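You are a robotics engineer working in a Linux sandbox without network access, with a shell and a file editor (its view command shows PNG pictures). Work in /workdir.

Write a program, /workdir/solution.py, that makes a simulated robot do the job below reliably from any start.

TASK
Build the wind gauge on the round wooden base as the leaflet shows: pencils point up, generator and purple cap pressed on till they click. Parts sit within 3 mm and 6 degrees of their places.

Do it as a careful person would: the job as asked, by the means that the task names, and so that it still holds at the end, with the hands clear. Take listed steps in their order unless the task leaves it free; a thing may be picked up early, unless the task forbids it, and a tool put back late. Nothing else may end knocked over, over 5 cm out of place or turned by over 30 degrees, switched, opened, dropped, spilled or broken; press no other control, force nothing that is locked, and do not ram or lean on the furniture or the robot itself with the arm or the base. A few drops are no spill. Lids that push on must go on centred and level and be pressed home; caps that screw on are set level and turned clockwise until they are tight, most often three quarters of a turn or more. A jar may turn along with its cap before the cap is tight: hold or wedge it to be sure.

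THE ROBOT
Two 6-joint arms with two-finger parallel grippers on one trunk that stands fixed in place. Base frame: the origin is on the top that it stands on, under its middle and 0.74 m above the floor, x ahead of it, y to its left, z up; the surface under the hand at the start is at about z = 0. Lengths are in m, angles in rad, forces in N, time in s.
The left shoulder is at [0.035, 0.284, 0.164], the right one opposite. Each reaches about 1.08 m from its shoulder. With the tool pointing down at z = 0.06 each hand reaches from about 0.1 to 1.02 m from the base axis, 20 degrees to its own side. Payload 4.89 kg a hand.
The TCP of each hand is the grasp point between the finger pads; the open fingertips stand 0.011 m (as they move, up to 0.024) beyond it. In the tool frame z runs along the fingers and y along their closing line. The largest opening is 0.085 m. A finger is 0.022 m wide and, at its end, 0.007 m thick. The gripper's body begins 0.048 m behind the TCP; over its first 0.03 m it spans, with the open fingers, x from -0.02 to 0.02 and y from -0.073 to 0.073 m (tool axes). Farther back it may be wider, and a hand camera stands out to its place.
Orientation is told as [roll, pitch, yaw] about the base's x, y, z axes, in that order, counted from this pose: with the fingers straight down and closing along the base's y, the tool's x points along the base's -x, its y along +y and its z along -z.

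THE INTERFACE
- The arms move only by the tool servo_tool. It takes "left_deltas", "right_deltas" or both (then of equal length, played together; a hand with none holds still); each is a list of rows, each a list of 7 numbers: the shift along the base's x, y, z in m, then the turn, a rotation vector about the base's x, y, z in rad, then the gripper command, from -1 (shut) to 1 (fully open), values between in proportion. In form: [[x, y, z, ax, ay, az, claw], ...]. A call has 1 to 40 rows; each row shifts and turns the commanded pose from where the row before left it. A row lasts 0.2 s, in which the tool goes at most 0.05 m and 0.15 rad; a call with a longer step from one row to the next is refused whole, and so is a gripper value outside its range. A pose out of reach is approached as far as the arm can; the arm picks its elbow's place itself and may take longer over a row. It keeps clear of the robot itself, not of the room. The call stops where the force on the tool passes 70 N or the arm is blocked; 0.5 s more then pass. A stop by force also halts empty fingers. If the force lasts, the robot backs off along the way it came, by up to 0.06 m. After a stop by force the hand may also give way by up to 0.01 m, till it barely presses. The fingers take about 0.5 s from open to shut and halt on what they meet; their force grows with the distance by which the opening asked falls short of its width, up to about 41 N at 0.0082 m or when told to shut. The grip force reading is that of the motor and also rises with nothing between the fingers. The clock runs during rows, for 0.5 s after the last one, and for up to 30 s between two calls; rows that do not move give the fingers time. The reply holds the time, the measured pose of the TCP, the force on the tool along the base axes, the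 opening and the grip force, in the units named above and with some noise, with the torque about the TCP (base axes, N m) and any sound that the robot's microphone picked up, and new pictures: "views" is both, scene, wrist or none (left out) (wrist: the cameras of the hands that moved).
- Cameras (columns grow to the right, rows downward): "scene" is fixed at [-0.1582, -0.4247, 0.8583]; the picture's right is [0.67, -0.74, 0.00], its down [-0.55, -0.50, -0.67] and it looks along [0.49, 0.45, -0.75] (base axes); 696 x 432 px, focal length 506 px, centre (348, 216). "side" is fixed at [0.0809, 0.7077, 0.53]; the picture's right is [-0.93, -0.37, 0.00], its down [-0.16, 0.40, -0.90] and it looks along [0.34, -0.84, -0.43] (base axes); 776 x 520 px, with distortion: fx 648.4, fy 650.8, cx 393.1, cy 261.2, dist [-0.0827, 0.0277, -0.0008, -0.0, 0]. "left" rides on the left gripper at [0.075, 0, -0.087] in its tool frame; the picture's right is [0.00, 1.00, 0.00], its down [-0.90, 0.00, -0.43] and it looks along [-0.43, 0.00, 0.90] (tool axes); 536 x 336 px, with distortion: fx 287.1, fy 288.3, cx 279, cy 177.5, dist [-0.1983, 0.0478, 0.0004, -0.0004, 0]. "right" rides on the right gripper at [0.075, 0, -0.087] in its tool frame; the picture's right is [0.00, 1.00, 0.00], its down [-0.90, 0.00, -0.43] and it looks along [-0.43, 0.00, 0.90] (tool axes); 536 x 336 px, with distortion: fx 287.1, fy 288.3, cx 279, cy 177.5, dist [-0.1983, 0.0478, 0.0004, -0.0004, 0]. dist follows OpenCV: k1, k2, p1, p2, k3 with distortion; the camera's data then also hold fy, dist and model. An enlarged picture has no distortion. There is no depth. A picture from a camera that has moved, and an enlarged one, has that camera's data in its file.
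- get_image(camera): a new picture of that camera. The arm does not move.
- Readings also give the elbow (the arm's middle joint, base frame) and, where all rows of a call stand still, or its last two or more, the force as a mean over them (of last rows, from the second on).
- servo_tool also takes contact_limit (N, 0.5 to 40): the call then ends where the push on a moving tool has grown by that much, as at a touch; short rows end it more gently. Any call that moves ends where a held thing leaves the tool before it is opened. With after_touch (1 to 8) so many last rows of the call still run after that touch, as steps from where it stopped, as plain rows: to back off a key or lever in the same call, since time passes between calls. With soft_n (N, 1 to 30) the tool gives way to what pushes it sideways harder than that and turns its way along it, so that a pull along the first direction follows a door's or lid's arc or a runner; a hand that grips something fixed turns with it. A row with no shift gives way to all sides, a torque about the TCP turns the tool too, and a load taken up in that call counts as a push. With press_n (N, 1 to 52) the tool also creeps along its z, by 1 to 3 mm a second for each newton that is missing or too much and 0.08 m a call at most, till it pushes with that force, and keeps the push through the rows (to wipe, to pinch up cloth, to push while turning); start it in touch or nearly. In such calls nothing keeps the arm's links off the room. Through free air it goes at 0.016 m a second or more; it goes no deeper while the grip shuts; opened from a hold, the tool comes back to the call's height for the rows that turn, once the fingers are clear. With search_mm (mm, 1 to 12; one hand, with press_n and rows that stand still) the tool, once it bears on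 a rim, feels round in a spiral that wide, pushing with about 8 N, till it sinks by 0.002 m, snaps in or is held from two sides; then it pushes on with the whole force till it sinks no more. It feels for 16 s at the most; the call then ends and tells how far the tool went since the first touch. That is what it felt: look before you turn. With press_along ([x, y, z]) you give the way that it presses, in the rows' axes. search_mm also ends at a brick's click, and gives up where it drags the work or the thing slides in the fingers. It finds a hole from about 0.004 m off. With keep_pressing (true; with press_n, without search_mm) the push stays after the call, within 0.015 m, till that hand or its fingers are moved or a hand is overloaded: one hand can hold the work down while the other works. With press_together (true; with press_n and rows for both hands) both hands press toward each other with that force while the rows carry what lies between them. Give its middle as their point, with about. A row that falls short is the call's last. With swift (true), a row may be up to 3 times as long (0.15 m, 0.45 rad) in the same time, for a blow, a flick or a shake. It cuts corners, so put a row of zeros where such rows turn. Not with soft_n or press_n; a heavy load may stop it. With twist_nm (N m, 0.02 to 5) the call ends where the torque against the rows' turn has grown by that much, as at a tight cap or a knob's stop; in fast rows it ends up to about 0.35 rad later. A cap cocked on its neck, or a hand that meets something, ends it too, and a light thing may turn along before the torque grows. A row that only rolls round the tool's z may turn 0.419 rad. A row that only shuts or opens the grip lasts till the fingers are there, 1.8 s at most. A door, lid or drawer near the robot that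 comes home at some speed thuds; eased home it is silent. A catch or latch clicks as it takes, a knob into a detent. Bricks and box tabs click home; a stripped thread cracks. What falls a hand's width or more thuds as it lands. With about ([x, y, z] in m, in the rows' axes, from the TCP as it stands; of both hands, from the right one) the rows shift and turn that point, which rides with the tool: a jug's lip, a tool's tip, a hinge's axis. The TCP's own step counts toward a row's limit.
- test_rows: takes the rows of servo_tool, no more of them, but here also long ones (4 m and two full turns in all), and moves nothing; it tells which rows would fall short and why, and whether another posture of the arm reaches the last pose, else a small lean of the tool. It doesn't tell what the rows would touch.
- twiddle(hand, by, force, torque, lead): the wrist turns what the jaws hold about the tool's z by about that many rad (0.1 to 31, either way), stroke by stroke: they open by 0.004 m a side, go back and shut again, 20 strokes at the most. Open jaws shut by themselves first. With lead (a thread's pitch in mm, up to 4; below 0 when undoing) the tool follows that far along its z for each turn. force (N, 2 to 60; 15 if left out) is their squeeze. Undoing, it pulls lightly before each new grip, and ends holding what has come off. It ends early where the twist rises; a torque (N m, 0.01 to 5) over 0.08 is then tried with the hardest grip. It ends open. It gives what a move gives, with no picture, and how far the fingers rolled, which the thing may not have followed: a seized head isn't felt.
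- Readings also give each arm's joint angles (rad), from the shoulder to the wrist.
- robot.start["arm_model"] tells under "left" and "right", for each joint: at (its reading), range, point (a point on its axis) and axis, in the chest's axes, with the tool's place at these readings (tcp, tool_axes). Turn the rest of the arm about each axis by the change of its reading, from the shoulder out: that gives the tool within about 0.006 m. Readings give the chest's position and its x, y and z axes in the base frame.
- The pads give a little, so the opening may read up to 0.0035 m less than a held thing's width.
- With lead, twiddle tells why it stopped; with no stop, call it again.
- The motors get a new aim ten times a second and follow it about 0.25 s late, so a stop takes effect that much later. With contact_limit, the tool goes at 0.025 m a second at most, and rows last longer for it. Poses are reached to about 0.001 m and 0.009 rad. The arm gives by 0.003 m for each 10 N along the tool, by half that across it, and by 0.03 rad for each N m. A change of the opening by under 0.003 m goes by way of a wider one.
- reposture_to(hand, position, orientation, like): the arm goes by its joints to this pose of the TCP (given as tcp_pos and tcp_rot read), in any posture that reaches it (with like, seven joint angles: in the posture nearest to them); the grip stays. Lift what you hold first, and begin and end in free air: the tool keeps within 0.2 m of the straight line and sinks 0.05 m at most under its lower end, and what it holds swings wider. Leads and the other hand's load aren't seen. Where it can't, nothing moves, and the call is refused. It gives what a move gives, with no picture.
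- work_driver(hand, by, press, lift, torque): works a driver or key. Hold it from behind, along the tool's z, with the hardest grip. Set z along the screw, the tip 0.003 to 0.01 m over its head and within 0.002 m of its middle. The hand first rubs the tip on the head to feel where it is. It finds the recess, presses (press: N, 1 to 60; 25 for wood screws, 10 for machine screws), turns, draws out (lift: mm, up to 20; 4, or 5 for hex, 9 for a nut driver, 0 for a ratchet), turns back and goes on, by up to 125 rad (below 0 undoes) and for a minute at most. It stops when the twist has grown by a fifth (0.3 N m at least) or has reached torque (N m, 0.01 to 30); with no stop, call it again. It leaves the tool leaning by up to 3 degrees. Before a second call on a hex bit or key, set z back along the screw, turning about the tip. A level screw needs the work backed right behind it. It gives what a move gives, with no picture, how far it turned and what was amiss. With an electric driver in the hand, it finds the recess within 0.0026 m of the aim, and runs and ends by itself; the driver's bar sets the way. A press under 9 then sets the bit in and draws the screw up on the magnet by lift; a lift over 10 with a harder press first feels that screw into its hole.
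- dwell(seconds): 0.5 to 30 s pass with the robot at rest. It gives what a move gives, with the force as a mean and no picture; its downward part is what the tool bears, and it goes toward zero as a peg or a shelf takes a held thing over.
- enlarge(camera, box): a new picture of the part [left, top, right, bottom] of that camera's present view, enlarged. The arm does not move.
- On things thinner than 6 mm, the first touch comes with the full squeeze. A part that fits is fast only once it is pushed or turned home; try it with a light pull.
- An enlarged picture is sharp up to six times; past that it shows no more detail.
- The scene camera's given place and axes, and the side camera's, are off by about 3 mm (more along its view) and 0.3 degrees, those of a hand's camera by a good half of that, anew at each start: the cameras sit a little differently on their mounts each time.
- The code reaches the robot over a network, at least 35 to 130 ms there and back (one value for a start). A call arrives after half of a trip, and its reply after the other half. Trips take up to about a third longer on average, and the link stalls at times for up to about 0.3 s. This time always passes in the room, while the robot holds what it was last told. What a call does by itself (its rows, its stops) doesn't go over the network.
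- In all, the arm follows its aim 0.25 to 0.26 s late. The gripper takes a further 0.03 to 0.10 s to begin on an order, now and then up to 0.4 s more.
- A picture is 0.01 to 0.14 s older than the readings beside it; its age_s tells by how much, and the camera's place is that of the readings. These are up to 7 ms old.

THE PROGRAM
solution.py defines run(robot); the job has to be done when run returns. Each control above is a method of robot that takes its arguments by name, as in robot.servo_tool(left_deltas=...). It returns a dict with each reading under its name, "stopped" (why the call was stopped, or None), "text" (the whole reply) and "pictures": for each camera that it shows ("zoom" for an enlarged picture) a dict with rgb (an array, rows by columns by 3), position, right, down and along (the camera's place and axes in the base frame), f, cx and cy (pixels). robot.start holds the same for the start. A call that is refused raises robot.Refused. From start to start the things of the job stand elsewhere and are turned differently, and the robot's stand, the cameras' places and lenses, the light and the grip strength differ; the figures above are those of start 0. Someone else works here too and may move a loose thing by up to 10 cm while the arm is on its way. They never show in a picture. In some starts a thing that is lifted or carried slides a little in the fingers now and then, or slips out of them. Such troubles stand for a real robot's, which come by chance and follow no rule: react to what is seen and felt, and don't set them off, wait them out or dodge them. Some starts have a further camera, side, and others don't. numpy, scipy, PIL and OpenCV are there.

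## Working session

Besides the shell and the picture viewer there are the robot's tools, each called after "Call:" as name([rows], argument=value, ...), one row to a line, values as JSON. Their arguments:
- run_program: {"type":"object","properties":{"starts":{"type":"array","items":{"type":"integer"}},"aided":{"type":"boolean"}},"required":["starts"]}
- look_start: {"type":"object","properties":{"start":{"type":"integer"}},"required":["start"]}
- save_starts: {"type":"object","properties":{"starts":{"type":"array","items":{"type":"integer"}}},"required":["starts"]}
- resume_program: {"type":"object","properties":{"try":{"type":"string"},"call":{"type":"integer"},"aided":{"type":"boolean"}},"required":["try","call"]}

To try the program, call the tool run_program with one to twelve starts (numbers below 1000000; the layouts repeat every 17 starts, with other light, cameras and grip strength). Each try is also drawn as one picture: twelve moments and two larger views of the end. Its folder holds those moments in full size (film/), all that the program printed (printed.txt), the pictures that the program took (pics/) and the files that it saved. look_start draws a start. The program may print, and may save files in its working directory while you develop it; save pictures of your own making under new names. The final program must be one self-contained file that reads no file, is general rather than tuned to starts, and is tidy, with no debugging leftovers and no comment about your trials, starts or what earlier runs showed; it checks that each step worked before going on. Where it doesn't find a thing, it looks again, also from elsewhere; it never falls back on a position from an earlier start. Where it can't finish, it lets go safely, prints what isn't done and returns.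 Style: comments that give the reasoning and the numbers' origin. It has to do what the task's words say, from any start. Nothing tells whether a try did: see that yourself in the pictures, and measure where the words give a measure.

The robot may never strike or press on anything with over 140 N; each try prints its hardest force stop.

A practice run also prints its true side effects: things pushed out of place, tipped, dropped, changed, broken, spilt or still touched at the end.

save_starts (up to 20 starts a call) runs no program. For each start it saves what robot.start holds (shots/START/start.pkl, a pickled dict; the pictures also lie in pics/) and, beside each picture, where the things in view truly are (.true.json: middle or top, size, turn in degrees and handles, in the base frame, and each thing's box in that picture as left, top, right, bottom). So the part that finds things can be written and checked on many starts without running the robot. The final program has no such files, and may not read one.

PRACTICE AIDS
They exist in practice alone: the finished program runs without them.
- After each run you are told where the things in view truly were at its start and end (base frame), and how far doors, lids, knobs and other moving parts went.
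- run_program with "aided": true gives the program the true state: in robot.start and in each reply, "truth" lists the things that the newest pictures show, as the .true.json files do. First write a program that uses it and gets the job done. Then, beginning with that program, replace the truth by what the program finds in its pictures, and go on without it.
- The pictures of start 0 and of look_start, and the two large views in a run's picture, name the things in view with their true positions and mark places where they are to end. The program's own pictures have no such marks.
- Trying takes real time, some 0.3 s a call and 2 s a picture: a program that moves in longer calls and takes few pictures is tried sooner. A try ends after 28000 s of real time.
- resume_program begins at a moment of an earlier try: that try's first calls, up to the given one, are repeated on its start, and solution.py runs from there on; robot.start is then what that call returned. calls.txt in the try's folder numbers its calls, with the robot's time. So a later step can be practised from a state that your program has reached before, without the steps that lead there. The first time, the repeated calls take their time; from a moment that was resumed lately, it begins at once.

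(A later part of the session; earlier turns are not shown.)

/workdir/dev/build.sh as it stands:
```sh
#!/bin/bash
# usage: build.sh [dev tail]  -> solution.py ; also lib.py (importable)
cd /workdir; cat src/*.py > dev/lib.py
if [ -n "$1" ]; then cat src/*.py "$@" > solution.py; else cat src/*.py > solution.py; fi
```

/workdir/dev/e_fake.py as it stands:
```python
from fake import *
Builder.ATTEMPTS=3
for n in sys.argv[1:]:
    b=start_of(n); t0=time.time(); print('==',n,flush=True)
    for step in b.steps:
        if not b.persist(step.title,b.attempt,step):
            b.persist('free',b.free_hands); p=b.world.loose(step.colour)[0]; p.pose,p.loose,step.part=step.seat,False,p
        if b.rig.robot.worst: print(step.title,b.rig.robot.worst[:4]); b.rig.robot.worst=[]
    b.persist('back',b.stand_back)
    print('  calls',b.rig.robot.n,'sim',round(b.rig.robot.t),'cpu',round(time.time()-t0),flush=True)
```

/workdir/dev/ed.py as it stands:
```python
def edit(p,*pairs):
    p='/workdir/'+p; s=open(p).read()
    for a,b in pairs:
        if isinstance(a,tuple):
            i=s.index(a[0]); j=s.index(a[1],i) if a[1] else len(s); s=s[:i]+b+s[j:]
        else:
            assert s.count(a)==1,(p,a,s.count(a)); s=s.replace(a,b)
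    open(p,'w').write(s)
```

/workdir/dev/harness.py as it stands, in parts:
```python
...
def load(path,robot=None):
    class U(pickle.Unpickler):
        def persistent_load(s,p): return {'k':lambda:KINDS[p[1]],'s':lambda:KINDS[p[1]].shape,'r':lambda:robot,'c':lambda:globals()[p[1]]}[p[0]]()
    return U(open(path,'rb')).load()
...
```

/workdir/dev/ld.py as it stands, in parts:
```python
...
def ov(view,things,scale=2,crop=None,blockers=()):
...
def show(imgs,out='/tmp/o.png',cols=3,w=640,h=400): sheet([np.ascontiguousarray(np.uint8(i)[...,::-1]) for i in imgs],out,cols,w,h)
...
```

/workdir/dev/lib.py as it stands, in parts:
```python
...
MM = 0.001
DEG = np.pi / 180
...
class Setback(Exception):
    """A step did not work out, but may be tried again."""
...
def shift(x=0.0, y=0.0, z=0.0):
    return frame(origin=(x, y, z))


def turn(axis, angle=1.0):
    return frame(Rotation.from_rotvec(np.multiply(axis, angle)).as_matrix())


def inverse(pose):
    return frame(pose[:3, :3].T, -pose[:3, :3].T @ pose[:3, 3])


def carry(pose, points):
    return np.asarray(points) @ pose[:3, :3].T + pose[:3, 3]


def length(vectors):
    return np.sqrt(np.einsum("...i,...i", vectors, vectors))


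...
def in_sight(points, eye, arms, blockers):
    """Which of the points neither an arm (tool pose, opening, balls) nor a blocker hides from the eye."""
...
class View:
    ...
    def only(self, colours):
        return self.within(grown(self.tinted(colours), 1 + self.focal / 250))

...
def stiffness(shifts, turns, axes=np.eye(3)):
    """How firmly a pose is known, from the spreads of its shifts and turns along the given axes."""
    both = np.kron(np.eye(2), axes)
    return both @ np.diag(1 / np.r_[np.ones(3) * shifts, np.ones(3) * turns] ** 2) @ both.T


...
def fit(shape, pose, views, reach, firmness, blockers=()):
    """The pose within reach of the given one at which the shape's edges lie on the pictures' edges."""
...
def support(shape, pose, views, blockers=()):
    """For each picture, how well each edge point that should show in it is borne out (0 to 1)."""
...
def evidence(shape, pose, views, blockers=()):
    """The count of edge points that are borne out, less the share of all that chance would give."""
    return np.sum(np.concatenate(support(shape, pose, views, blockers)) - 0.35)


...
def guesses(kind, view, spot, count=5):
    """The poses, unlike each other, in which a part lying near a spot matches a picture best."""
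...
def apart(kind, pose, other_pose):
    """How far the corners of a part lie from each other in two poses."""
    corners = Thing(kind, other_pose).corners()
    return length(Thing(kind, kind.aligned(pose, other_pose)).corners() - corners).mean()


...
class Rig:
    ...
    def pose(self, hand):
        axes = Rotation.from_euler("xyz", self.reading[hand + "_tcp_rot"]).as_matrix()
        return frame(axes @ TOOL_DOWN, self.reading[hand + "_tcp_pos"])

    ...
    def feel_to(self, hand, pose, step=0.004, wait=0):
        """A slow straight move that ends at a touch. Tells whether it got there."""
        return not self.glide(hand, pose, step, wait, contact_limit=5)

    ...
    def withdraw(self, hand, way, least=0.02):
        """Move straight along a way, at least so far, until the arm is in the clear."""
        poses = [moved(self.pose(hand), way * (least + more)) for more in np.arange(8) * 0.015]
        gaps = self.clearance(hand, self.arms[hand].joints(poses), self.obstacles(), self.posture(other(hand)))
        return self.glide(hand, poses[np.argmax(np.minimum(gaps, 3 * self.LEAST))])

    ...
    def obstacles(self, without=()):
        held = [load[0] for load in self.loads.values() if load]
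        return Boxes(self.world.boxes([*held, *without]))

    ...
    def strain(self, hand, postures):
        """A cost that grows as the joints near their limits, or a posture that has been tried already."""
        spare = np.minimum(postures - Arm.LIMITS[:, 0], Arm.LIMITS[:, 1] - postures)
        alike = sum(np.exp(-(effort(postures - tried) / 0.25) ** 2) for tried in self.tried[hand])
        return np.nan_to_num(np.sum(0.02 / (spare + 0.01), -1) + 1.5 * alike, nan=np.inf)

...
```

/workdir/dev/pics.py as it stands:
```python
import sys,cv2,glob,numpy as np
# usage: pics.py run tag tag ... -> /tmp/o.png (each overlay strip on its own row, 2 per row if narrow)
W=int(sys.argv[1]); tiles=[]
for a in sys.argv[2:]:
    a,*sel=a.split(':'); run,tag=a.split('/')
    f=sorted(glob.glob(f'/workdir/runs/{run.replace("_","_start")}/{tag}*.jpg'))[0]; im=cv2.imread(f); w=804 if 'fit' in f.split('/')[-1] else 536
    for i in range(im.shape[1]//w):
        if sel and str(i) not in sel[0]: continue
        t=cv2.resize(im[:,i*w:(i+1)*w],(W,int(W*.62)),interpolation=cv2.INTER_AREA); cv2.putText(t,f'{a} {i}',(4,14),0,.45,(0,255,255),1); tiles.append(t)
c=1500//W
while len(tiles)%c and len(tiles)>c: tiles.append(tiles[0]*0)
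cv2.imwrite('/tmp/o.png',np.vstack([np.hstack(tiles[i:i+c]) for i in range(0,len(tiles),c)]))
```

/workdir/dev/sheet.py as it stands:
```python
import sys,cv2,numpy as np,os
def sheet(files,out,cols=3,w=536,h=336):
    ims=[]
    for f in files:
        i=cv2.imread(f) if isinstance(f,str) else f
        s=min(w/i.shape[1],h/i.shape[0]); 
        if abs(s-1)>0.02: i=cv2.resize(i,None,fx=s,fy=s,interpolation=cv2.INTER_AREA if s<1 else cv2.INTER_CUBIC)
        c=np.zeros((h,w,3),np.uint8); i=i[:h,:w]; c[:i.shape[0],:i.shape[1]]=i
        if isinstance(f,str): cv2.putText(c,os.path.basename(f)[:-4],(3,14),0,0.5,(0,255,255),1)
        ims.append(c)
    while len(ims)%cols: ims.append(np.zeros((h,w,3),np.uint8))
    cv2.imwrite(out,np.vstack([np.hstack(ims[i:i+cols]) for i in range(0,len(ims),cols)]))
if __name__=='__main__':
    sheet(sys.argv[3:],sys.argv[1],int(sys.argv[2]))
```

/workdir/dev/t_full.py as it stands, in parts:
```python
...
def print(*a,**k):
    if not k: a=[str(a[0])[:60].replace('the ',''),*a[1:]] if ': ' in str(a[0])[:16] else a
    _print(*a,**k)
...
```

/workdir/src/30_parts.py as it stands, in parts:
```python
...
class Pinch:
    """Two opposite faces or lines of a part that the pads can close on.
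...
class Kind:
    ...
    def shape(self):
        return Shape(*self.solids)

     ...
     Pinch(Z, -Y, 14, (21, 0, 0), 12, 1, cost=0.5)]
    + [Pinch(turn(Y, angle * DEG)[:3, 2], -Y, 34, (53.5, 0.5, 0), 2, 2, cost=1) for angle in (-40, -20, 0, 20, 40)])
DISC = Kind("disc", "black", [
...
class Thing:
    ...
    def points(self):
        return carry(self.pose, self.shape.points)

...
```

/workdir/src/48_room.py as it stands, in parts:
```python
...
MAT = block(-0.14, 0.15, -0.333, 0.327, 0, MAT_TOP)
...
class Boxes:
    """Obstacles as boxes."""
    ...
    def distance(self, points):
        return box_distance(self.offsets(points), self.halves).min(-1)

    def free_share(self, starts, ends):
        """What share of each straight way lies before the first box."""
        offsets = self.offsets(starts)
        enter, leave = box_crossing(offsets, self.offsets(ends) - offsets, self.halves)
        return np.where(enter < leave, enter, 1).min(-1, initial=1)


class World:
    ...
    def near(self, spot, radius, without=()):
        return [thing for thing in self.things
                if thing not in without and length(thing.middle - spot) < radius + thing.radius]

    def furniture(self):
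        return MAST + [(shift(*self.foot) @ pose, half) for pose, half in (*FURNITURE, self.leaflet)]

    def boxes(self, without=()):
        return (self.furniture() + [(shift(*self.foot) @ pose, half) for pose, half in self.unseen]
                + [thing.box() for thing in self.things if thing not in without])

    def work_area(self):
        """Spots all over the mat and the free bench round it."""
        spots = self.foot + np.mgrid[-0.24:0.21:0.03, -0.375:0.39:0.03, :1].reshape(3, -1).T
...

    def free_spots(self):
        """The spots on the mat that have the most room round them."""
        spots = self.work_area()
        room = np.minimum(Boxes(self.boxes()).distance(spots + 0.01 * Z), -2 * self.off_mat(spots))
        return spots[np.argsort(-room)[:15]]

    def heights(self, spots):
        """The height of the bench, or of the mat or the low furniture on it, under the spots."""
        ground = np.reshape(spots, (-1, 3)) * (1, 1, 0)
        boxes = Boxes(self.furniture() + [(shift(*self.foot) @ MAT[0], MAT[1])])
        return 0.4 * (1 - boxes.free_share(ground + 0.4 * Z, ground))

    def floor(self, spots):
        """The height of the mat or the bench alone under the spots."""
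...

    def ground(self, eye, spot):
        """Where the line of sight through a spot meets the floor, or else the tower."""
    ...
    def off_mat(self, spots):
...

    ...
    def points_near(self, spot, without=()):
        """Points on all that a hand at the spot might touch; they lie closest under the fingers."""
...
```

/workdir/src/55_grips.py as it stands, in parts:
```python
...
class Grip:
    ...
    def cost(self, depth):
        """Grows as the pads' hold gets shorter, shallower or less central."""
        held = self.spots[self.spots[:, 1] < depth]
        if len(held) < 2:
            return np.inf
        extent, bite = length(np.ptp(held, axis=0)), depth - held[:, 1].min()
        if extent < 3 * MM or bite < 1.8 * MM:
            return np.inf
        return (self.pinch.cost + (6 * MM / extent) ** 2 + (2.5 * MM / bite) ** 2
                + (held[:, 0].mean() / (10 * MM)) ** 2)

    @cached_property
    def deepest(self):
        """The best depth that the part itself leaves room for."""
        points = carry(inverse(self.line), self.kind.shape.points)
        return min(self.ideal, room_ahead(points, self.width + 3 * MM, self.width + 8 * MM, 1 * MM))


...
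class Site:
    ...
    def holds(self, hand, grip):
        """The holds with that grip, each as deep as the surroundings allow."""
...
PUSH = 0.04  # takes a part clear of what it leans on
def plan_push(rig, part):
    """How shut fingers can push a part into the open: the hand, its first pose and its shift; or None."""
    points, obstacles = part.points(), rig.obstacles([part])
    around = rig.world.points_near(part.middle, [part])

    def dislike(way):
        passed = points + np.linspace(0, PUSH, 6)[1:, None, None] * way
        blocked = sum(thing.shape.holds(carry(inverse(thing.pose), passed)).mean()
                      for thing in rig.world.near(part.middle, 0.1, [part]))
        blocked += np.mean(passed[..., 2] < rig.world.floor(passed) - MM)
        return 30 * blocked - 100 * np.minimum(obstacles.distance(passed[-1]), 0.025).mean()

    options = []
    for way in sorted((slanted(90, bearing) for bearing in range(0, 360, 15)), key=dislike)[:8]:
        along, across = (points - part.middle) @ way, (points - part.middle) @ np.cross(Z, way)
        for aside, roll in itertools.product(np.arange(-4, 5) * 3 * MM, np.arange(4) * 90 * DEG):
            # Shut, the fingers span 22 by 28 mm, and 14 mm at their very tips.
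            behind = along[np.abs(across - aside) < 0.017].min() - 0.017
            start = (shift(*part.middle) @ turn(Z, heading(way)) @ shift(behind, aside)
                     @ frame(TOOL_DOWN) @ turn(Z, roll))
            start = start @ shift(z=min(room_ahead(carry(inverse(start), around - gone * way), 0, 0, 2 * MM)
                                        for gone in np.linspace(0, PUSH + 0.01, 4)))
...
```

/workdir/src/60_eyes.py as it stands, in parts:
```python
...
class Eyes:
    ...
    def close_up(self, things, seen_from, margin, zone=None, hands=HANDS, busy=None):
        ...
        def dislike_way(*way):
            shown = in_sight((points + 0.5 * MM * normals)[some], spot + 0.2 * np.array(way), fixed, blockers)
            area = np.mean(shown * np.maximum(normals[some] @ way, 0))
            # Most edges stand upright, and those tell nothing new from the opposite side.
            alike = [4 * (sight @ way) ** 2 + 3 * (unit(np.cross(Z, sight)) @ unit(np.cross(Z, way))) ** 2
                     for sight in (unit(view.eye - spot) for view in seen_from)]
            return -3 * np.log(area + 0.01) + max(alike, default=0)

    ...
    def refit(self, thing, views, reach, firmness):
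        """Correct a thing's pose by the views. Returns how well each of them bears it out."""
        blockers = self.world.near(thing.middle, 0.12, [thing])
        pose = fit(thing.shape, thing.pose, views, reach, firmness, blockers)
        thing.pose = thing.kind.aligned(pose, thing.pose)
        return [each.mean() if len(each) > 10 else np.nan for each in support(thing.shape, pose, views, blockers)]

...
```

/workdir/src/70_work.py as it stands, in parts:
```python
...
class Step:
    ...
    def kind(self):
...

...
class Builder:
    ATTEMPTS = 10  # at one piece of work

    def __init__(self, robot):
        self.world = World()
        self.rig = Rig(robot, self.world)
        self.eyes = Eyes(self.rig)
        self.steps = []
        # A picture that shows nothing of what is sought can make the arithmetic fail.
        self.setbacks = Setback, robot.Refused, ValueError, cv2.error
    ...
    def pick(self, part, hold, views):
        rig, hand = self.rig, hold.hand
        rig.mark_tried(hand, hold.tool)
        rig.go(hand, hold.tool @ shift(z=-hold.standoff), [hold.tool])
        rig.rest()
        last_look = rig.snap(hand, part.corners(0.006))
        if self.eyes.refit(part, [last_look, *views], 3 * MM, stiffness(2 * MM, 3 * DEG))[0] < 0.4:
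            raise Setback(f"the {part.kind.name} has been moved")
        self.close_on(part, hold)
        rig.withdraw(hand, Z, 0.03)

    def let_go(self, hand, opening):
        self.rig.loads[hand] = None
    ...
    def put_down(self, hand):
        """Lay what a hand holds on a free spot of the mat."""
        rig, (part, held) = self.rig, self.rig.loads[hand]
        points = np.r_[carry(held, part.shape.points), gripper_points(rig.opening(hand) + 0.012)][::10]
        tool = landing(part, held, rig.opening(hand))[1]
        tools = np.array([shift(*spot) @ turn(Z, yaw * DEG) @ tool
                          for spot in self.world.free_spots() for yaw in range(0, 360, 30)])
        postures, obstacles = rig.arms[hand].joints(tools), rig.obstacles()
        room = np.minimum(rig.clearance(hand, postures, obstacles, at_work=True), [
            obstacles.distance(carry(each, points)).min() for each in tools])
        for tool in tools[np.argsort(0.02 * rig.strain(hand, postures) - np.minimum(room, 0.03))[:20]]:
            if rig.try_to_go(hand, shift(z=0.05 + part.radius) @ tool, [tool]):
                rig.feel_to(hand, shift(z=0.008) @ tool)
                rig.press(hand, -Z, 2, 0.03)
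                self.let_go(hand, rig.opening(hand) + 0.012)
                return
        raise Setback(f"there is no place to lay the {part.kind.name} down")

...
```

View /tmp/o.png

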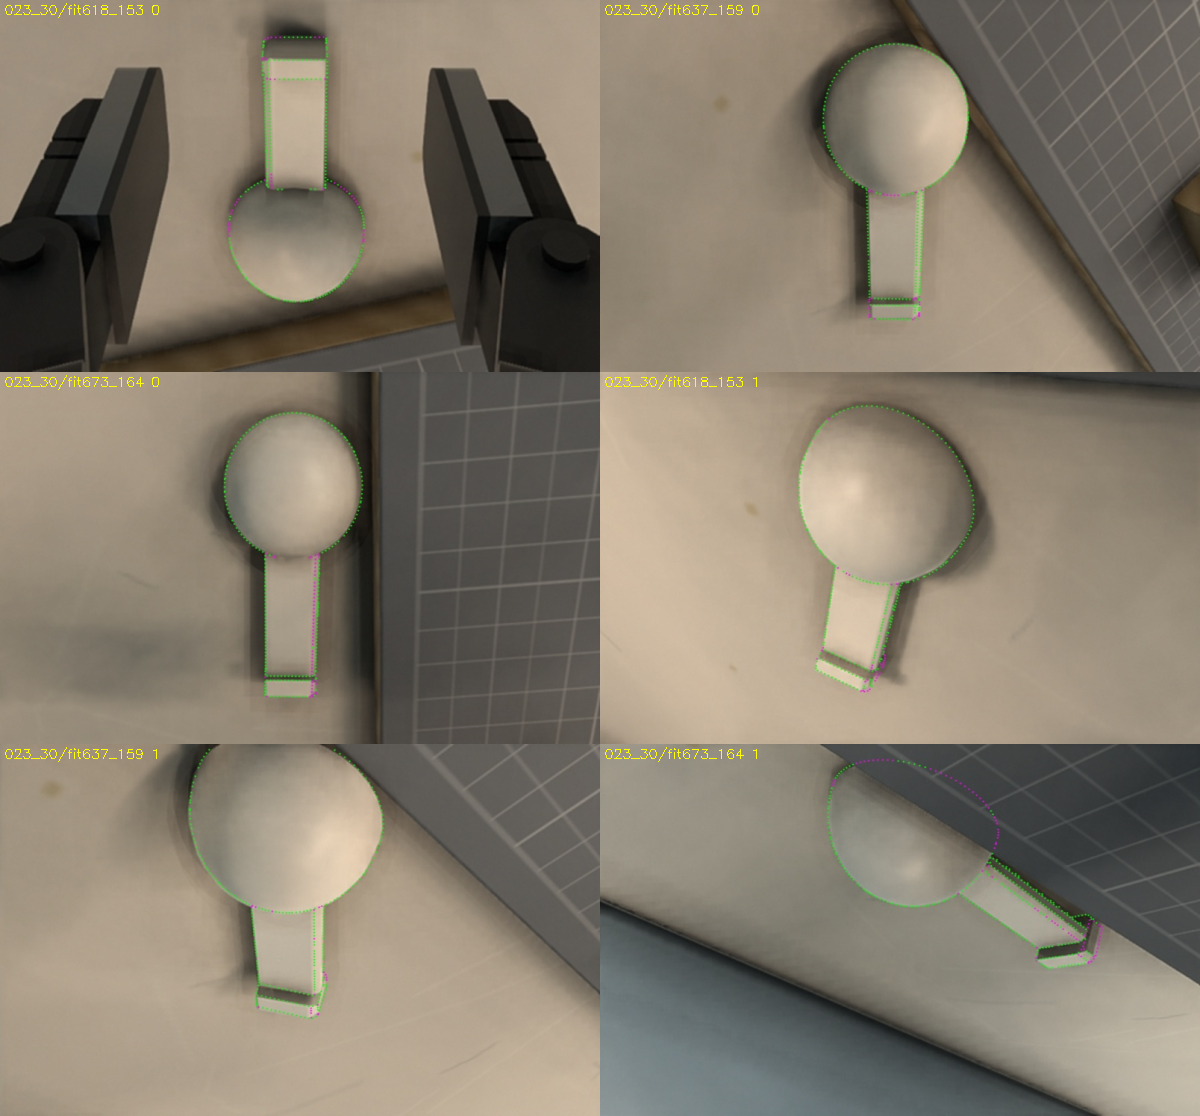

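```bash
cd /workdir; cat > /tmp/ed1.py <<'E'
from ed import edit
edit('src/30_parts.py',
('''    + [Pinch(turn(Y, angle * DEG)[:3, 2], -Y, 34, (53.5, 0.5, 0), 2, 2, cost=1) for angle in (-40, -20, 0, 20, 40)])''',
'''    # The pads hold the bowl by its rim alone; from lower down it squirts out.
    + [Pinch(turn(Y, angle * DEG)[:3, 2], -Y, 34, (53.5, 1.5, 0), 2, 1, cost=0.8) for angle in (-44, -22, 0, 22, 44)])'''))
edit('src/55_grips.py',
(('''        extent, bite = length''','''    @cached_property
    def deepest'''),'''        extent = length(np.ptp(held, axis=0))
        bite = min(depth - held[:, 1].min(), 11 * MM - np.abs(held[:, 0]).min() - MM)  # from the pad's tip or side
        if extent < 3 * MM or bite < 2.5 * MM:
            return np.inf
        return (self.pinch.cost + (6 * MM / extent) ** 2 + (3.5 * MM / bite) ** 2
                + (held[:, 0].mean() / (10 * MM)) ** 2)

'''),
(('    def dislike(way):','    options = []'),'''    def dislike(way):
        passed = points + np.linspace(0, PUSH, 6)[1:, None, None] * way
        blocked = sum(thing.shape.holds(carry(inverse(thing.pose), passed)).mean()
                      for thing in world.near(part.middle, 0.1, [part]))
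        blocked += np.mean(passed[..., 2] < world.floor(passed) - MM)
        # The mat's edge is in the way too: of fingers on the bench, and of a part that would tip over it.
        room = np.minimum(obstacles.distance(passed[-1]), np.abs(world.off_mat(passed[-1])))
        return 30 * blocked - 200 * np.minimum(room, 0.03).mean()

'''),
('''    points, obstacles = part.points(), rig.obstacles([part])
    around = rig.world.points_near(part.middle, [part])
''','''    world, points, obstacles = rig.world, part.points(), rig.obstacles([part])
    around = world.points_near(part.middle, [part])
'''),
('key=dislike)[:8]:','key=dislike)[:12]:'))
edit('src/48_room.py',
(('    def free_spots(self):','    def heights'),'''    def free_spots(self):
        """The spots on the mat that have room round them."""
        spots = self.work_area()
        return spots[(Boxes(self.boxes()).distance(spots + 0.01 * Z) > 0.025) & (self.off_mat(spots) < -0.04)]

'''),
('''    def furniture(self):
''','''    def mat(self):
        return shift(*self.foot) @ MAT[0], MAT[1]

    def furniture(self):
'''),
('boxes = Boxes(self.furniture() + [(shift(*self.foot) @ MAT[0], MAT[1])])','boxes = Boxes([*self.furniture(), self.mat()])'))
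edit('src/60_eyes.py',
('''            shown = in_sight((points + 0.5 * MM * normals)[some], spot + 0.2 * np.array(way), fixed, blockers)
''','''            eye = spot + 0.2 * np.array(way)
            shown = in_sight((points + 0.5 * MM * normals)[some], eye, fixed, blockers)
            shown &= Boxes([self.world.mat()]).free_share(points[some] + 2 * MM * Z, eye) == 1
'''))
edit('src/70_work.py',
('''        for tool in tools[np.argsort(0.02 * rig.strain(hand, postures) - np.minimum(room, 0.03))[:20]]:''',
'''        # Half-way between the arms, either can take it up again.
        costs = rig.strain(hand, postures) - 100 * np.minimum(room, 0.03) + 3 * np.abs(tools[:, 1, 3])
        for tool in tools[np.argsort(costs)[:20]]:'''),
('''        rig.withdraw(hand, Z, 0.03)

    def let_go''','''        if not rig.feel_to(hand, shift(z=0.012) @ rig.pose(hand)):
            self.let_go(hand, hold.opening)
            raise Setback(f"the {part.kind.name} is caught")
        rig.withdraw(hand, Z)

    def let_go'''),
('ATTEMPTS = 10 ','ATTEMPTS = 25 '))
E
dev/py /tmp/ed1.py; dev/build.sh; cat >> dev/fake.py <<'E'
_pp=plan_push
def plan_push(rig,part):
    r=_pp(rig,part); print('  push',(part.middle-rig.world.foot)*1000,'mouth%.1f'%part.pose[2,1],r and (r[0],(r[1][:3,3]-rig.world.foot)*1000,r[2]*1000)); return r
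import ld; ld.plan_push=plan_push
E
sed -i 's/Builder.ATTEMPTS=3/Builder.ATTEMPTS=5/' dev/e_fake.py;  dev/fk 28 22 27 23 30 32 21 19
```

```text
== 28
  calls 427 sim 960 cpu 75
== 22
  push [  19.43 -246.68   22.19] mouth0.5 ('right', array([  70.23, -233.07,   51.42]), array([-48.3 , -12.94,   0.  ]))
scoop 4: the scoop had to be moved to get a grip on it
  calls 437 sim 986 cpu 78
== 27
  (no second view)
scoop 4: there is no clear way for the left hand
scoop 4: there is no clear way for the left hand
scoop 4: there is no clear way for the left hand
scoop 4: the scoop had to be moved to get a grip on it
  calls 470 sim 1128 cpu 107
no leaflet
== 23
  push [  -2.67 -127.03   22.56] mouth0.5 ('right', array([  49.26, -136.03,   37.42]), array([-50.,   0.,   0.]))
scoop 4: the scoop had to be moved to get a grip on it
  calls 441 sim 1024 cpu 71
== 30
  calls 447 sim 1013 cpu 58
== 32
scoop 4: the scoop had to be moved to get a grip on it
  calls 446 sim 994 cpu 62
== 21
  calls 422 sim 960 cpu 64
no leaflet
== 19
  calls 431 sim 976 cpu 53
```

```bash
cd /workdir
(dev/fk 0 3 7 9 14 25 29 33 > /tmp/fkall.txt 2>&1 &); grep -n "SETBACK\|^=====\|> loosen" runs/023_start23/log.txt | tail -22 | cut -c1-100; grep -n "SETBACK" runs/023_start{21,32,19}/log.txt | cut -c1-120 | head -24
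```

```text
485:  SETBACK the hub is not where it was seen
531:===== scoop 1 call 481 pics 154 real 1594 in calls 1117
587:===== scoop 2 call 538 pics 169 real 1763 in calls 1255
629:  SETBACK the fingers did not close on the scoop as planned
681:===== scoop 3 call 625 pics 199 real 2059 in calls 1449
693:  SETBACK the scoop is not where it was seen
727: > loosen
736:  SETBACK the scoop had to be moved to get a grip on it
749:  SETBACK the scoop is not where it was seen
773: > loosen
781:  SETBACK the scoop had to be moved to get a grip on it
797: > loosen
805:  SETBACK the scoop had to be moved to get a grip on it
820: > loosen
828:  SETBACK the scoop had to be moved to get a grip on it
843: > loosen
851:  SETBACK the scoop had to be moved to get a grip on it
863:  SETBACK the scoop is not where it was seen
883: > loosen
891:  SETBACK the scoop had to be moved to get a grip on it
906: > loosen
914:  SETBACK the scoop had to be moved to get a grip on it
runs/023_start21/log.txt:148:  SETBACK the pencil has been moved
runs/023_start21/log.txt:351:  SETBACK the fingers met something on the way to the sleeve
runs/023_start21/log.txt:370:  SETBACK the fingers met something on the way to the sleeve
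runs/023_start21/log.txt:477:  SETBACK there is no clear way for the right hand
runs/023_start21/log.txt:592:  SETBACK the scoop slipped out of the right hand
runs/023_start21/log.txt:614:  SETBACK the scoop had to be moved to get a grip on it
runs/023_start21/log.txt:638:  SETBACK the fingers did not close on the scoop as planned
runs/023_start21/log.txt:662:  SETBACK the scoop slipped out of the right hand
runs/023_start21/log.txt:693:  SETBACK the scoop slipped out of the right hand
runs/023_start21/log.txt:745:  SETBACK the scoop had to be moved to get a grip on it
runs/023_start21/log.txt:772:  SETBACK the scoop had to be moved to get a grip on it
runs/023_start21/log.txt:804:  SETBACK the scoop had to be moved to get a grip on it
runs/023_start21/log.txt:842:  SETBACK the fingers did not close on the scoop as planned
runs/023_start21/log.txt:887:  SETBACK the scoop does not show in the fingers
runs/023_start32/log.txt:245:  SETBACK the pencil does not go in
runs/023_start32/log.txt:320:  SETBACK the pencil does not go in
runs/023_start32/log.txt:399:  SETBACK the pencil does not go in
runs/023_start32/log.txt:774:  SETBACK the left arm fell short of its goal: out of reach
runs/023_start32/log.txt:981:  SETBACK the scoop had to be moved to get a grip on it
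runs/023_start32/log.txt:999:  SETBACK the scoop had to be moved to get a grip on it
runs/023_start32/log.txt:1018:  SETBACK the scoop had to be moved to get a grip on it
runs/023_start32/log.txt:1032:  SETBACK the scoop had to be moved to get a grip on it
runs/023_start32/log.txt:1048:  SETBACK the scoop had to be moved to get a grip on it
runs/023_start32/log.txt:1069:  SETBACK the scoop had to be moved to get a grip on it
```

```bash
cd /workdir; sed -n '684,693p;740,749p;855,863p' runs/023_start23/log.txt | grep -v "TEXT\|#" | cut -c1-130; sed -n '336,351p;358,370p' runs/023_start21/log.txt | grep -v TEXT | cut -c1-190
```

```text
 > inspect
   rec628_167_white at[332.18  27.84  22.5 ] tilt32 ev181 like[0.77] err0.6 t2.7
   rec632_168_white at[332.04  27.87  22.38] tilt32 ev298 like[0.63 0.78] err0.4 t10.8
 plan inf 2.7s
 > inspect
   rec636_169_white at[ 444.61 -133.25   51.01] tilt74 ev39 like[0.48] err52.5 t1.4
  SETBACK the scoop is not where it was seen
   rec674_186_white at[331.74  28.24  22.2 ] tilt31 ev176 like[0.76] err0.4 t1.2
   rec679_187_white at[331.99  28.2   21.96] tilt32 ev354 like[0.78 0.76] err0.2 t7.2
 plan inf 7.7s
 > inspect
   rec683_188_white at[ 494.23 -158.15   16.46] tilt95 ev49 like[0.5] err10.1 t1.5
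  SETBACK the scoop is not where it was seen
   rec781_211_white at[331.82  28.38  22.77] tilt32 ev181 like[0.78] err0.9 t1.2
   rec785_212_white at[331.78  28.39  21.44] tilt32 ev349 like[0.75 0.76] err0.7 t5.7
 plan inf 1.8s
 > inspect
   rec789_213_white at[ 479.99 -161.46   19.8 ] tilt118 ev22 like[0.46] err22.0 t1.5
  SETBACK the scoop is not where it was seen
   #322 t601.2 l 11r d[ 69.12 -17.9  197.52] c0.04 {} -> [486.7 286.4 293.4] F[-0.02, -0.45, 0.19] op43.6 
   #323 t604.6 r 14r d[ 65.32 289.97 -68.56] c0.04 {} -> [383.5 274.6  87. ] F[-0.33, 0.18, 0.09] op44.5 
   rec325_105_green at[390.89 307.02   6.78] tilt90 ev155 like[0.8  0.73] err0.2 t2.1
 plan 5.2 3.9s
     left w15 lean60 az92 tip[ 4.14 -0.   20.83] gap2 so0.09 c3.1+0.9
     left w15 lean30 az-134 tip[ 4.14 -0.   20.83] gap4 so0.06 c1.2+0.9
 > pick
   #327 t616.1 r 17r d[-226.84 -259.15  204.82] c0.04 {} -> [157.7  14.1 293.2] F[-0.06, -0.51, -0.12] op44.5 
   #328 t624.1 l 37r d[ -92.49  -77.7  -225.24] c0.04 {} -> [392.3 209.2  67.1] F[-0.01, -0.05, 0.2] op43.6 
   fit330_106_sleeve moved[ 0.17 -0.04  0.02  0.09  0.   -0.03] at[390.38 326.97   6.84] tilt90.2 sc[0.63 0.76 0.72]
 > close_on
   #331 t629.2 l 9r d[  0.28  51.37 -29.16] c-0.55 {'soft_n': 30, 'contact_limit': 5} -> [391.9 260.4  38.1] F[-0.1, 0.4, -0.4] op18.8 
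   #332 t630.7 l 9r d[ -0.18  26.18 -14.99] c-0.55 {'soft_n': 30, 'contact_limit': 5} -> [392.  269.4  33.4] F[-0.4, 0.0, 0.6] op18.8 stopped in row 5 (left hand): the force on the tool chan
   #333 t632.9 l 8r d[  1.87 -56.35  32.34] c-0.55 {'soft_n': 30} -> [393.6 212.3  65.5] F[0.0, -0.9, -0.3] op18.8 
  SETBACK the fingers met something on the way to the sleeve
   rec340_108_green at[391.25 306.93   7.04] tilt90 ev148 like[0.62 0.93] err0.3 t2.0
 plan 5.2 3.9s
     left w15 lean60 az92 tip[ 4.08 -0.   20.94] gap2 so0.09 c3.1+0.9
     left w15 lean30 az-134 tip[ 4.08 -0.   20.94] gap4 so0.06 c1.2+0.9
 > pick
   #342 t656.1 l 19r d[ 26.34 -43.56  -4.02] c0.04 {} -> [395.9 208.2  67.4] F[0.29, 0.12, 0.04] op43.7 
   fit344_109_sleeve moved[-0.01 -0.06 -0.04  0.16  0.01 -0.04] at[390.59 326.85   7.08] tilt90.4 sc[0.65 0.6  0.93]
 > close_on
   #345 t661.3 l 10r d[ -3.21  52.24 -29.34] c-0.55 {'soft_n': 30, 'contact_limit': 5} -> [392.7 260.8  38. ] F[0.5, -0.1, -0.1] op18.8 
   #346 t662.6 l 9r d[ -0.83  25.71 -14.86] c-0.55 {'soft_n': 30, 'contact_limit': 5} -> [392.6 268.9  33.5] F[-1.3, 0.0, 0.7] op18.8 stopped in row 4 (left hand): the force on the tool chan
   #347 t664.8 l 8r d[  1.78 -56.48  32.12] c-0.55 {'soft_n': 30} -> [394.5 211.5  65.8] F[0.1, 0.3, 0.0] op18.8 
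  SETBACK the fingers met something on the way to the sleeve
```

```bash
cd /workdir; sed -n '176,245p' runs/023_start32/log.txt | grep -v "TEXT" | sed 's/{.soft_n.: 30}//; s/{.soft_n.: 30, /{/' | cut -c1-150 | head -64
```

```text
===== pencil 3 call 161 pics 65 real 647 in calls 352
 > scan
 > scan
 > inspect
   #162 t327.0 l 14r d[   9.82   13.57 -109.89] c0.04 {} -> [307.3 120.  117.4] F[0.14, 0.44, -0.12] op44.6 
   rec164_80_yellow at[269.89  77.    56.77] tilt2 ev71 like[0.85] err7.0 t0.6
   #166 t332.8 l 13r d[ 29.73 235.48 124.25] c0.04 {} -> [337.2 353.8 241.8] F[0.12, -0.08, 0.13] op44.6 
   #167 t338.1 r 24r d[  2.73 127.29 -34.34] c0.04 {} -> [319.8 114.3 118.5] F[-0.2, 0.14, -0.37] op44.7 
   rec169_81_yellow at[269.86  69.94  55.75] tilt0 ev118 like[0.74 0.8 ] err0.3 t4.9
 plan 0.4 0.2s
     right w7 lean0 az-135 tip[ 0.  0. 46.] gap4 so0.04 c0.2+0.1
     right w7 lean0 az-150 tip[ 0.  0. 46.] gap4 so0.04 c0.2+0.1
 > pick
   #171 t348.1 r 23r d[-49.88 -44.09   3.62] c0.04 {} -> [270.4  71.4 122.1] F[0.12, 0.01, -0.08] op44.7 
   fit173_82_pencil moved[-0.01 -0.09 -0.2   0.03  0.03 -0.  ] at[269.82  69.68  11.55] tilt0.2 sc[0.87 0.79 0.82]
 > close_on
   #174 t351.5 r 5r d[ -0.34  -1.36 -10.08] c-0.64 {'contact_limit': 5} -> [269.6  69.4 112.4] F[-0.2, 0.6, 0.2] op16.0 
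   #175 t353.9 r 9r d[  0.32   0.53 -30.38] c-0.64 {'contact_limit': 5} -> [270.   70.8  81.2] F[0.2, -0.2, 0.4] op16.0 
   #176 t354.8 r 2r d[-0.08 -0.87  0.  ] c-0.64 {'press_n': 1} -> [269.9  70.   82.7] F[-0.6, -0.8, -0.4] op16.0 
   #177 t356.2 r 3r d[0. 0. 0.] c-1.00 {} -> [269.8  69.9  82.7] F[-0.15, -0.66, 0.1] op7.6 
   #178 t357.9 r 6r d[ 0.  0. 45.] c-1.00  -> [269.6  69.3 127.4] F[-0.1, -0.9, -0.1] op7.6 
 > bring
   #179 t362.7 r 20r d[  47.35 -145.33    1.32] c-1.00 {} -> [317.1 -76.4 129.1] F[0.19, 0.05, -0.06] op7.6 
   #180 t363.7 r 2r d[-0.15  0.37 -0.38] c-1.00 {'contact_limit': 5} -> [317.2 -75.6 129.1] F[-0.5, 0.0, 0.0] op7.6 
 > take_aim
   #183 t370.1 l 21r d[  27.12 -319.81  -78.22] c0.04 {} -> [365.9  35.  164.4] F[-0.01, 0.02, 0.26] op44.6 
   fit186_83_pencil moved[ 0.57  0.37  0.41  0.99 -1.17 -0.01] at[317.77 -74.9   58.36] tilt1.7 sc[0.91 0.69]
   fit186_84_base moved[0.01 0.36 0.24 0.28 0.01 0.05] at[334.87 -44.41  11.78] tilt0.3 sc[0.83 0.8 ]
 > insert
   #187 t374.7 r 4r d[  0.66   0.34 -10.7 ] c-1.00 {'contact_limit': 5} -> [317.4 -75.4 118. ] F[-0.6, -0.7, 0.1] op7.6 
   #188 t375.7 r 2r d[0.46 0.04 0.  ] c-1.00 {'press_n': 1} -> [317.4 -75.4 117. ] F[-0.9, -0.8, 0.3] op7.6 
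   #189 t376.6 r 2r d[0.46 0.04 0.  ] c-1.00 {'press_n': 1} -> [318.2 -75.6 117.1] F[-0.8, -0.8, 0.1] op7.6 
   #190 t377.6 r 2r d[-0.34  0.24 -0.01] c-1.00 {'press_n': 1} -> [318.5 -75.8 115.9] F[0.4, 0.4, -0.3] op7.6 
   #191 t379.3 r 6r d[0. 0. 0.] c-1.00 {'press_n': 4} -> [318.3 -75.5 108.6] F[0.09, 0.16, 0.05] op7.6 
   #192 t381.1 r 6r d[0. 0. 0.] c-1.00 {'press_n': 4} -> [318.1 -75.7 100.3] F[-0.06, -0.04, -0.15] op7.6 
   #193 t382.8 r 6r d[0. 0. 0.] c-1.00 {'press_n': 4} -> [318.2 -75.6  94.8] F[-0.3, 0.15, 1.86] op7.6 
   #194 t384.6 r 6r d[0. 0. 0.] c-1.00 {'press_n': 4} -> [318.3 -75.5  94.8] F[-0.23, -0.38, 3.77] op7.6 
   fit198_85_pencil moved[-2.13 -1.3  -1.11 -1.32  2.23  0.02] at[315.02 -77.13  22.96] tilt2.8 sc[ nan 0.94]
   #199 t390.2 r 12r d[ 0.06 -0.18 41.7 ] c-1.00  -> [318.  -75.6 134.8] F[0.2, 0.1, 0.5] op7.6 
 > take_aim
   #202 t394.9 l 12r d[-65.48   7.78  -2.73] c0.04 {} -> [298.5  43.9 160.7] F[-0.24, 0.18, 0.21] op44.6 
   fit205_86_pencil moved[ 1.84  0.97  1.21  1.23 -2.08 -0.01] at[316.46 -76.26  64.17] tilt0.5 sc[0.9 0.8]
   fit205_87_base moved[-0.25 -0.36 -0.14 -0.18  0.16  0.09] at[334.62 -44.77  11.64] tilt0.3 sc[0.86 0.79]
 > insert
   #206 t400.0 r 6r d[  0.06   0.3  -16.49] c-1.00 {'contact_limit': 5} -> [318.2 -74.4 119. ] F[-0.8, 0.0, 0.0] op7.6 
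   #207 t400.9 r 2r d[-0.13 -0.81  0.  ] c-1.00 {'press_n': 1} -> [317.8 -75.6 117.8] F[-0.4, 0.1, 0.5] op7.6 
   #208 t401.9 r 2r d[0.27 0.39 0.  ] c-1.00 {'press_n': 1} -> [317.8 -75.3 117. ] F[0.5, -0.8, 0.4] op7.6 
   #209 t402.8 r 2r d[ 0.27  0.09 -0.  ] c-1.00 {'press_n': 1} -> [317.8 -75.2 116.9] F[0.1, 0.1, -0.1] op7.6 
   #210 t404.6 r 6r d[0. 0. 0.] c-1.00 {'press_n': 4} -> [318.7 -75.  110. ] F[0.08, -0.13, 0.26] op7.6 
   #211 t406.3 r 6r d[0. 0. 0.] c-1.00 {'press_n': 4} -> [318.7 -75.1 101.9] F[-0.19, 0.15, 0.12] op7.6 
   #212 t408.1 r 6r d[0. 0. 0.] c-1.00 {'press_n': 4} -> [318.7 -75.1  94.9] F[-0.09, -0.03, 0.66] op7.6 
   #213 t409.8 r 6r d[0. 0. 0.] c-1.00 {'press_n': 4} -> [318.8 -75.   94.9] F[-0.57, -0.63, 3.82] op7.6 
   fit217_88_pencil moved[-3.02 -1.73  0.94 -0.98  1.55  0.01] at[314.12 -77.56  25.21] tilt2.3 sc[ nan 0.87]
   #218 t415.1 r 11r d[ 0.17 -0.05 39.47] c-1.00  -> [318.5 -75.1 132.5] F[-0.5, 0.4, -0.2] op7.6 
 > take_aim
   #221 t418.1 l 4r d[ 1.4  -1.76  0.67] c0.04 {} -> [300.6  41.4 161.8] F[-0.64, 0.28, -0.04] op44.6 
   fit224_89_pencil moved[ 3.15  1.88 -1.37  0.87 -1.49 -0.01] at[317.07 -75.78  61.35] tilt0.6 sc[0.91  nan]
   fit224_90_base moved[ 0.54  0.57 -0.39 -0.05 -0.14  0.09] at[335.16 -44.2   11.25] tilt0.1 sc[0.83 0.79]
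 > insert
   #225 t422.9 r 5r d[ -0.4    0.25 -14.06] c-1.00 {'contact_limit': 5} -> [317.8 -74.6 118.4] F[-0.4, -0.4, 0.0] op7.6 
   #226 t423.9 r 2r d[ 0.4  -0.25  0.  ] c-1.00 {'press_n': 1} -> [318.9 -75.1 117.5] F[0.0, -0.7, 0.4] op7.6 
   #227 t424.8 r 2r d[-0.71  0.25 -0.  ] c-1.00 {'press_n': 1} -> [318.1 -75.  117.3] F[0.1, -0.2, -0.3] op7.6 
   #228 t425.8 r 2r d[ 0.09  0.15 -0.  ] c-1.00 {'press_n': 1} -> [318.1 -75.1 116.1] F[0.5, 0.8, 0.5] op7.6 
   #229 t427.5 r 6r d[0. 0. 0.] c-1.00 {'press_n': 4} -> [317.6 -74.6 108. ] F[0.02, 0.09, 0.21] op7.6 
```

```bash
cd /workdir; python dev/pics.py 600 023_32/fit198_85:0 023_32/fit198_85:1 023_21/fit330_106:0 023_21/fit330_106:1 023_23/rec636_169:0 023_23/rec683_188:0; cat /tmp/fkall.txt
```

```text
(no output)
```

View /tmp/o.png

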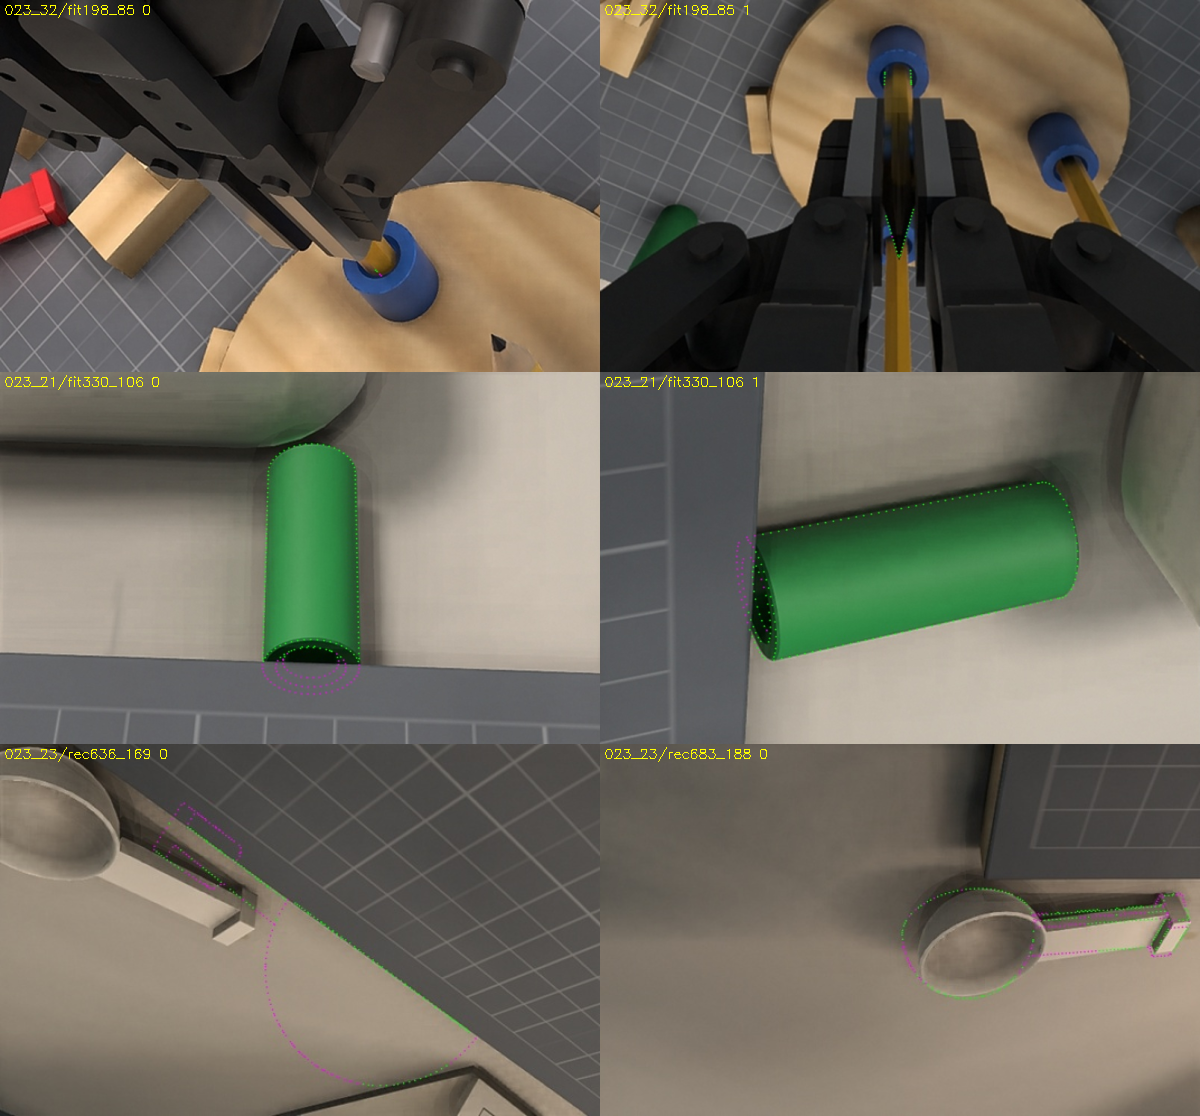

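```bash
cd /workdir; cat > dev/e_spike.py <<'E'
from ld import *
import re
rows=[]
for f in sorted(glob.glob('runs/023_start*/fit*.pkl')):
    kind,p0,p1,views,a,k,bl=load(f)
    if abs(a[0]-0.018)>1e-6: continue
    d=apart(kind,p1,p0)
    if d<1.8*MM: continue
    st=fit(kind.shape,p0,views,1.5*MM,a[1]*64,bl)
    e0,e1=evidence(kind.shape,st,views,bl),evidence(kind.shape,p1,views,bl)
    if apart(kind,st,p1)>1.0*MM: print(f[14:-4],f'moved {d*1000:.1f} stiff {apart(kind,st,p0)*1000:.1f} diff {apart(kind,st,p1)*1000:.1f} ev {e0:.0f} -> {e1:.0f}',[len(s) for s in support(kind.shape,p1,views,bl)],flush=True)
E
timeout 500 dev/py dev/e_spike.py | awk '{d=$11-$9; if (d<25) print; else n++} END{print n, "clear"}'; cat /tmp/fkall.txt
```

```text
18/fit149_56_pencil moved 2.3 stiff 1.2 diff 1.1 ev 52 -> 53 [64, 50]
18/fit159_58_pencil moved 3.0 stiff 0.3 diff 2.8 ev 30 -> 29 [21, 37]
19/fit106_45_pencil moved 2.2 stiff 1.2 diff 2.4 ev 43 -> 57 [71, 47]
19/fit579_144_scoop moved 2.0 stiff 1.2 diff 1.3 ev 113 -> 137 [269, 174]
22/fit164_56_pencil moved 2.1 stiff 0.3 diff 1.8 ev 31 -> 35 [25, 44]
22/fit195_62_pencil moved 1.9 stiff 1.0 diff 1.4 ev 36 -> 40 [63, 33]
22/fit529_126_scoop moved 7.9 stiff 1.3 diff 7.8 ev 54 -> 75 [228, 272]
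22/fit612_143_scoop moved 2.4 stiff 0.8 diff 1.7 ev 79 -> 87 [116, 40]
25/fit175_56_pencil moved 6.4 stiff 1.5 diff 6.0 ev 13 -> 30 [30, 35]
27/fit118_54_pencil moved 1.9 stiff 0.3 diff 1.6 ev 36 -> 35 [20, 45]
27/fit159_62_pencil moved 1.9 stiff 0.3 diff 1.7 ev 29 -> 29 [19, 42]
29/fit111_46_pencil moved 1.8 stiff 0.4 diff 1.5 ev 33 -> 33 [26, 32]
32/fit118_69_pencil moved 1.9 stiff 0.2 diff 1.8 ev 31 -> 30 [27, 31]
32/fit198_85_pencil moved 2.3 stiff 0.1 diff 2.2 ev 21 -> 23 [4, 38]
32/fit217_88_pencil moved 2.4 stiff 0.3 diff 2.2 ev 22 -> 20 [0, 39]
32/fit224_89_pencil moved 2.8 stiff 0.1 diff 2.7 ev 24 -> 37 [62, 8]
32/fit236_91_pencil moved 2.7 stiff 0.1 diff 2.7 ev 20 -> 20 [0, 40]
32/fit272_95_pencil moved 2.8 stiff 1.5 diff 1.5 ev 46 -> 52 [70, 21]
32/fit282_97_pencil moved 2.8 stiff 0.4 diff 2.4 ev 24 -> 26 [0, 50]
32/fit289_98_pencil moved 2.7 stiff 2.0 diff 4.6 ev 41 -> 51 [71, 20]
32/fit299_100_pencil moved 2.8 stiff 0.1 diff 2.8 ev 26 -> 28 [0, 49]
32/fit316_103_pencil moved 2.7 stiff 0.2 diff 2.6 ev 24 -> 27 [0, 49]
32/fit364_109_pencil moved 2.8 stiff 0.2 diff 2.7 ev 21 -> 21 [3, 41]
32/fit383_112_pencil moved 2.9 stiff 0.2 diff 2.9 ev 21 -> 21 [2, 42]
32/fit400_115_pencil moved 3.3 stiff 0.2 diff 3.2 ev 22 -> 24 [2, 41]
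33/fit161_68_pencil moved 1.8 stiff 1.1 diff 1.0 ev 32 -> 31 [18, 38]
33/fit202_76_pencil moved 3.7 stiff 0.1 diff 3.7 ev 18 -> 19 [0, 33]
33/fit207_77_pencil moved 2.7 stiff 0.1 diff 2.6 ev 19 -> 20 [0, 35]
33/fit214_78_pencil moved 6.6 stiff 1.2 diff 6.9 ev 29 -> 46 [61, 22]
33/fit227_80_pencil moved 2.9 stiff 0.2 diff 3.0 ev 21 -> 20 [0, 34]
16 clear
```

```bash
cd /workdir; cat > /tmp/ed1.py <<'E'
from ed import edit
edit('src/60_eyes.py',
('''        pose = fit(thing.shape, thing.pose, views, reach, firmness, blockers)
''','''        # Where few edges show, quite another pose may meet them as well: a large change has to do better.
        poses = (fit(thing.shape, thing.pose, views, 1.5 * MM, firmness + stiffness(0.75 * MM, DEG), blockers),
                 fit(thing.shape, thing.pose, views, reach, firmness, blockers))
        pose = poses[np.argmax([evidence(thing.shape, pose, views, blockers) for pose in poses] - np.array([0, 4]))]
'''))
edit('src/48_room.py',
('''        boxes = Boxes([*self.furniture(), self.mat()])''','''        boxes = Boxes([*self.furniture(), (self.mat()[0], MAT[1] + (2 * MM, 2 * MM, 0))])'''))
E
dev/py /tmp/ed1.py; cat /tmp/fkall.txt; ls /tmp/fk_*; dev/build.sh; cat > dev/e_1.py <<'E'
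from ld import *
kind,colour,views,spot,world,likely=load(glob.glob('runs/023_start23/rec683_188*.pkl')[0])
v=views[0].only([colour]); g=world.ground(v.eye,spot); print(spot,g,v.eye)
ims=[]
for pose in guesses(kind,v,g,8):
    p=fit(kind.shape,pose,[v],5*MM,stiffness((0.01,0.01,MM),0.15)); print(carry(p,kind.shape.middle)*1000,p[2,:3],evidence(kind.shape,p,[v]))
    ims.append(ov(v,[(kind.shape,p)],1))
ims.append(np.dstack([v.interest*255]*3))
show(ims,cols=3,w=400,h=250)
E
dev/py dev/e_1.py
```

```text
/tmp/fk_0.txt
/tmp/fk_18.txt
/tmp/fk_19.txt
/tmp/fk_21.txt
/tmp/fk_22.txt
/tmp/fk_23.txt
/tmp/fk_27.txt
/tmp/fk_28.txt
/tmp/fk_3.txt
/tmp/fk_30.txt
/tmp/fk_32.txt
/tmp/fk_7.txt
/tmp/fk_9.txt
[ 0.5  -0.19  0.01] [ 0.51 -0.19  0.  ] [ 0.36 -0.2   0.12]
[ 494.23 -158.15   16.46] [ 0.05 -1.   -0.09] 50.80619687198951
[ 471.83 -156.     24.41] [ 0.42 -0.87 -0.28] 15.265556578315367
[ 483.02 -158.39   19.41] [ 0.34 -0.77 -0.54] 50.4496322990069
[ 470.87 -165.04   32.41] [-0.51 -0.68 -0.52] 27.42898174021356
[ 484.77 -157.65   16.46] [ 0.22 -0.7  -0.68] 44.59331244295174
[ 489.17 -173.32   -1.52] [0.19 0.97 0.14] -22.168183207248585
[ 488.6  -157.26   14.  ] [-0.17 -0.97 -0.17] 30.919484449978256
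[ 477.38 -172.3    12.81] [ 0.02 -0.25 -0.97] -25.36138466623659
```

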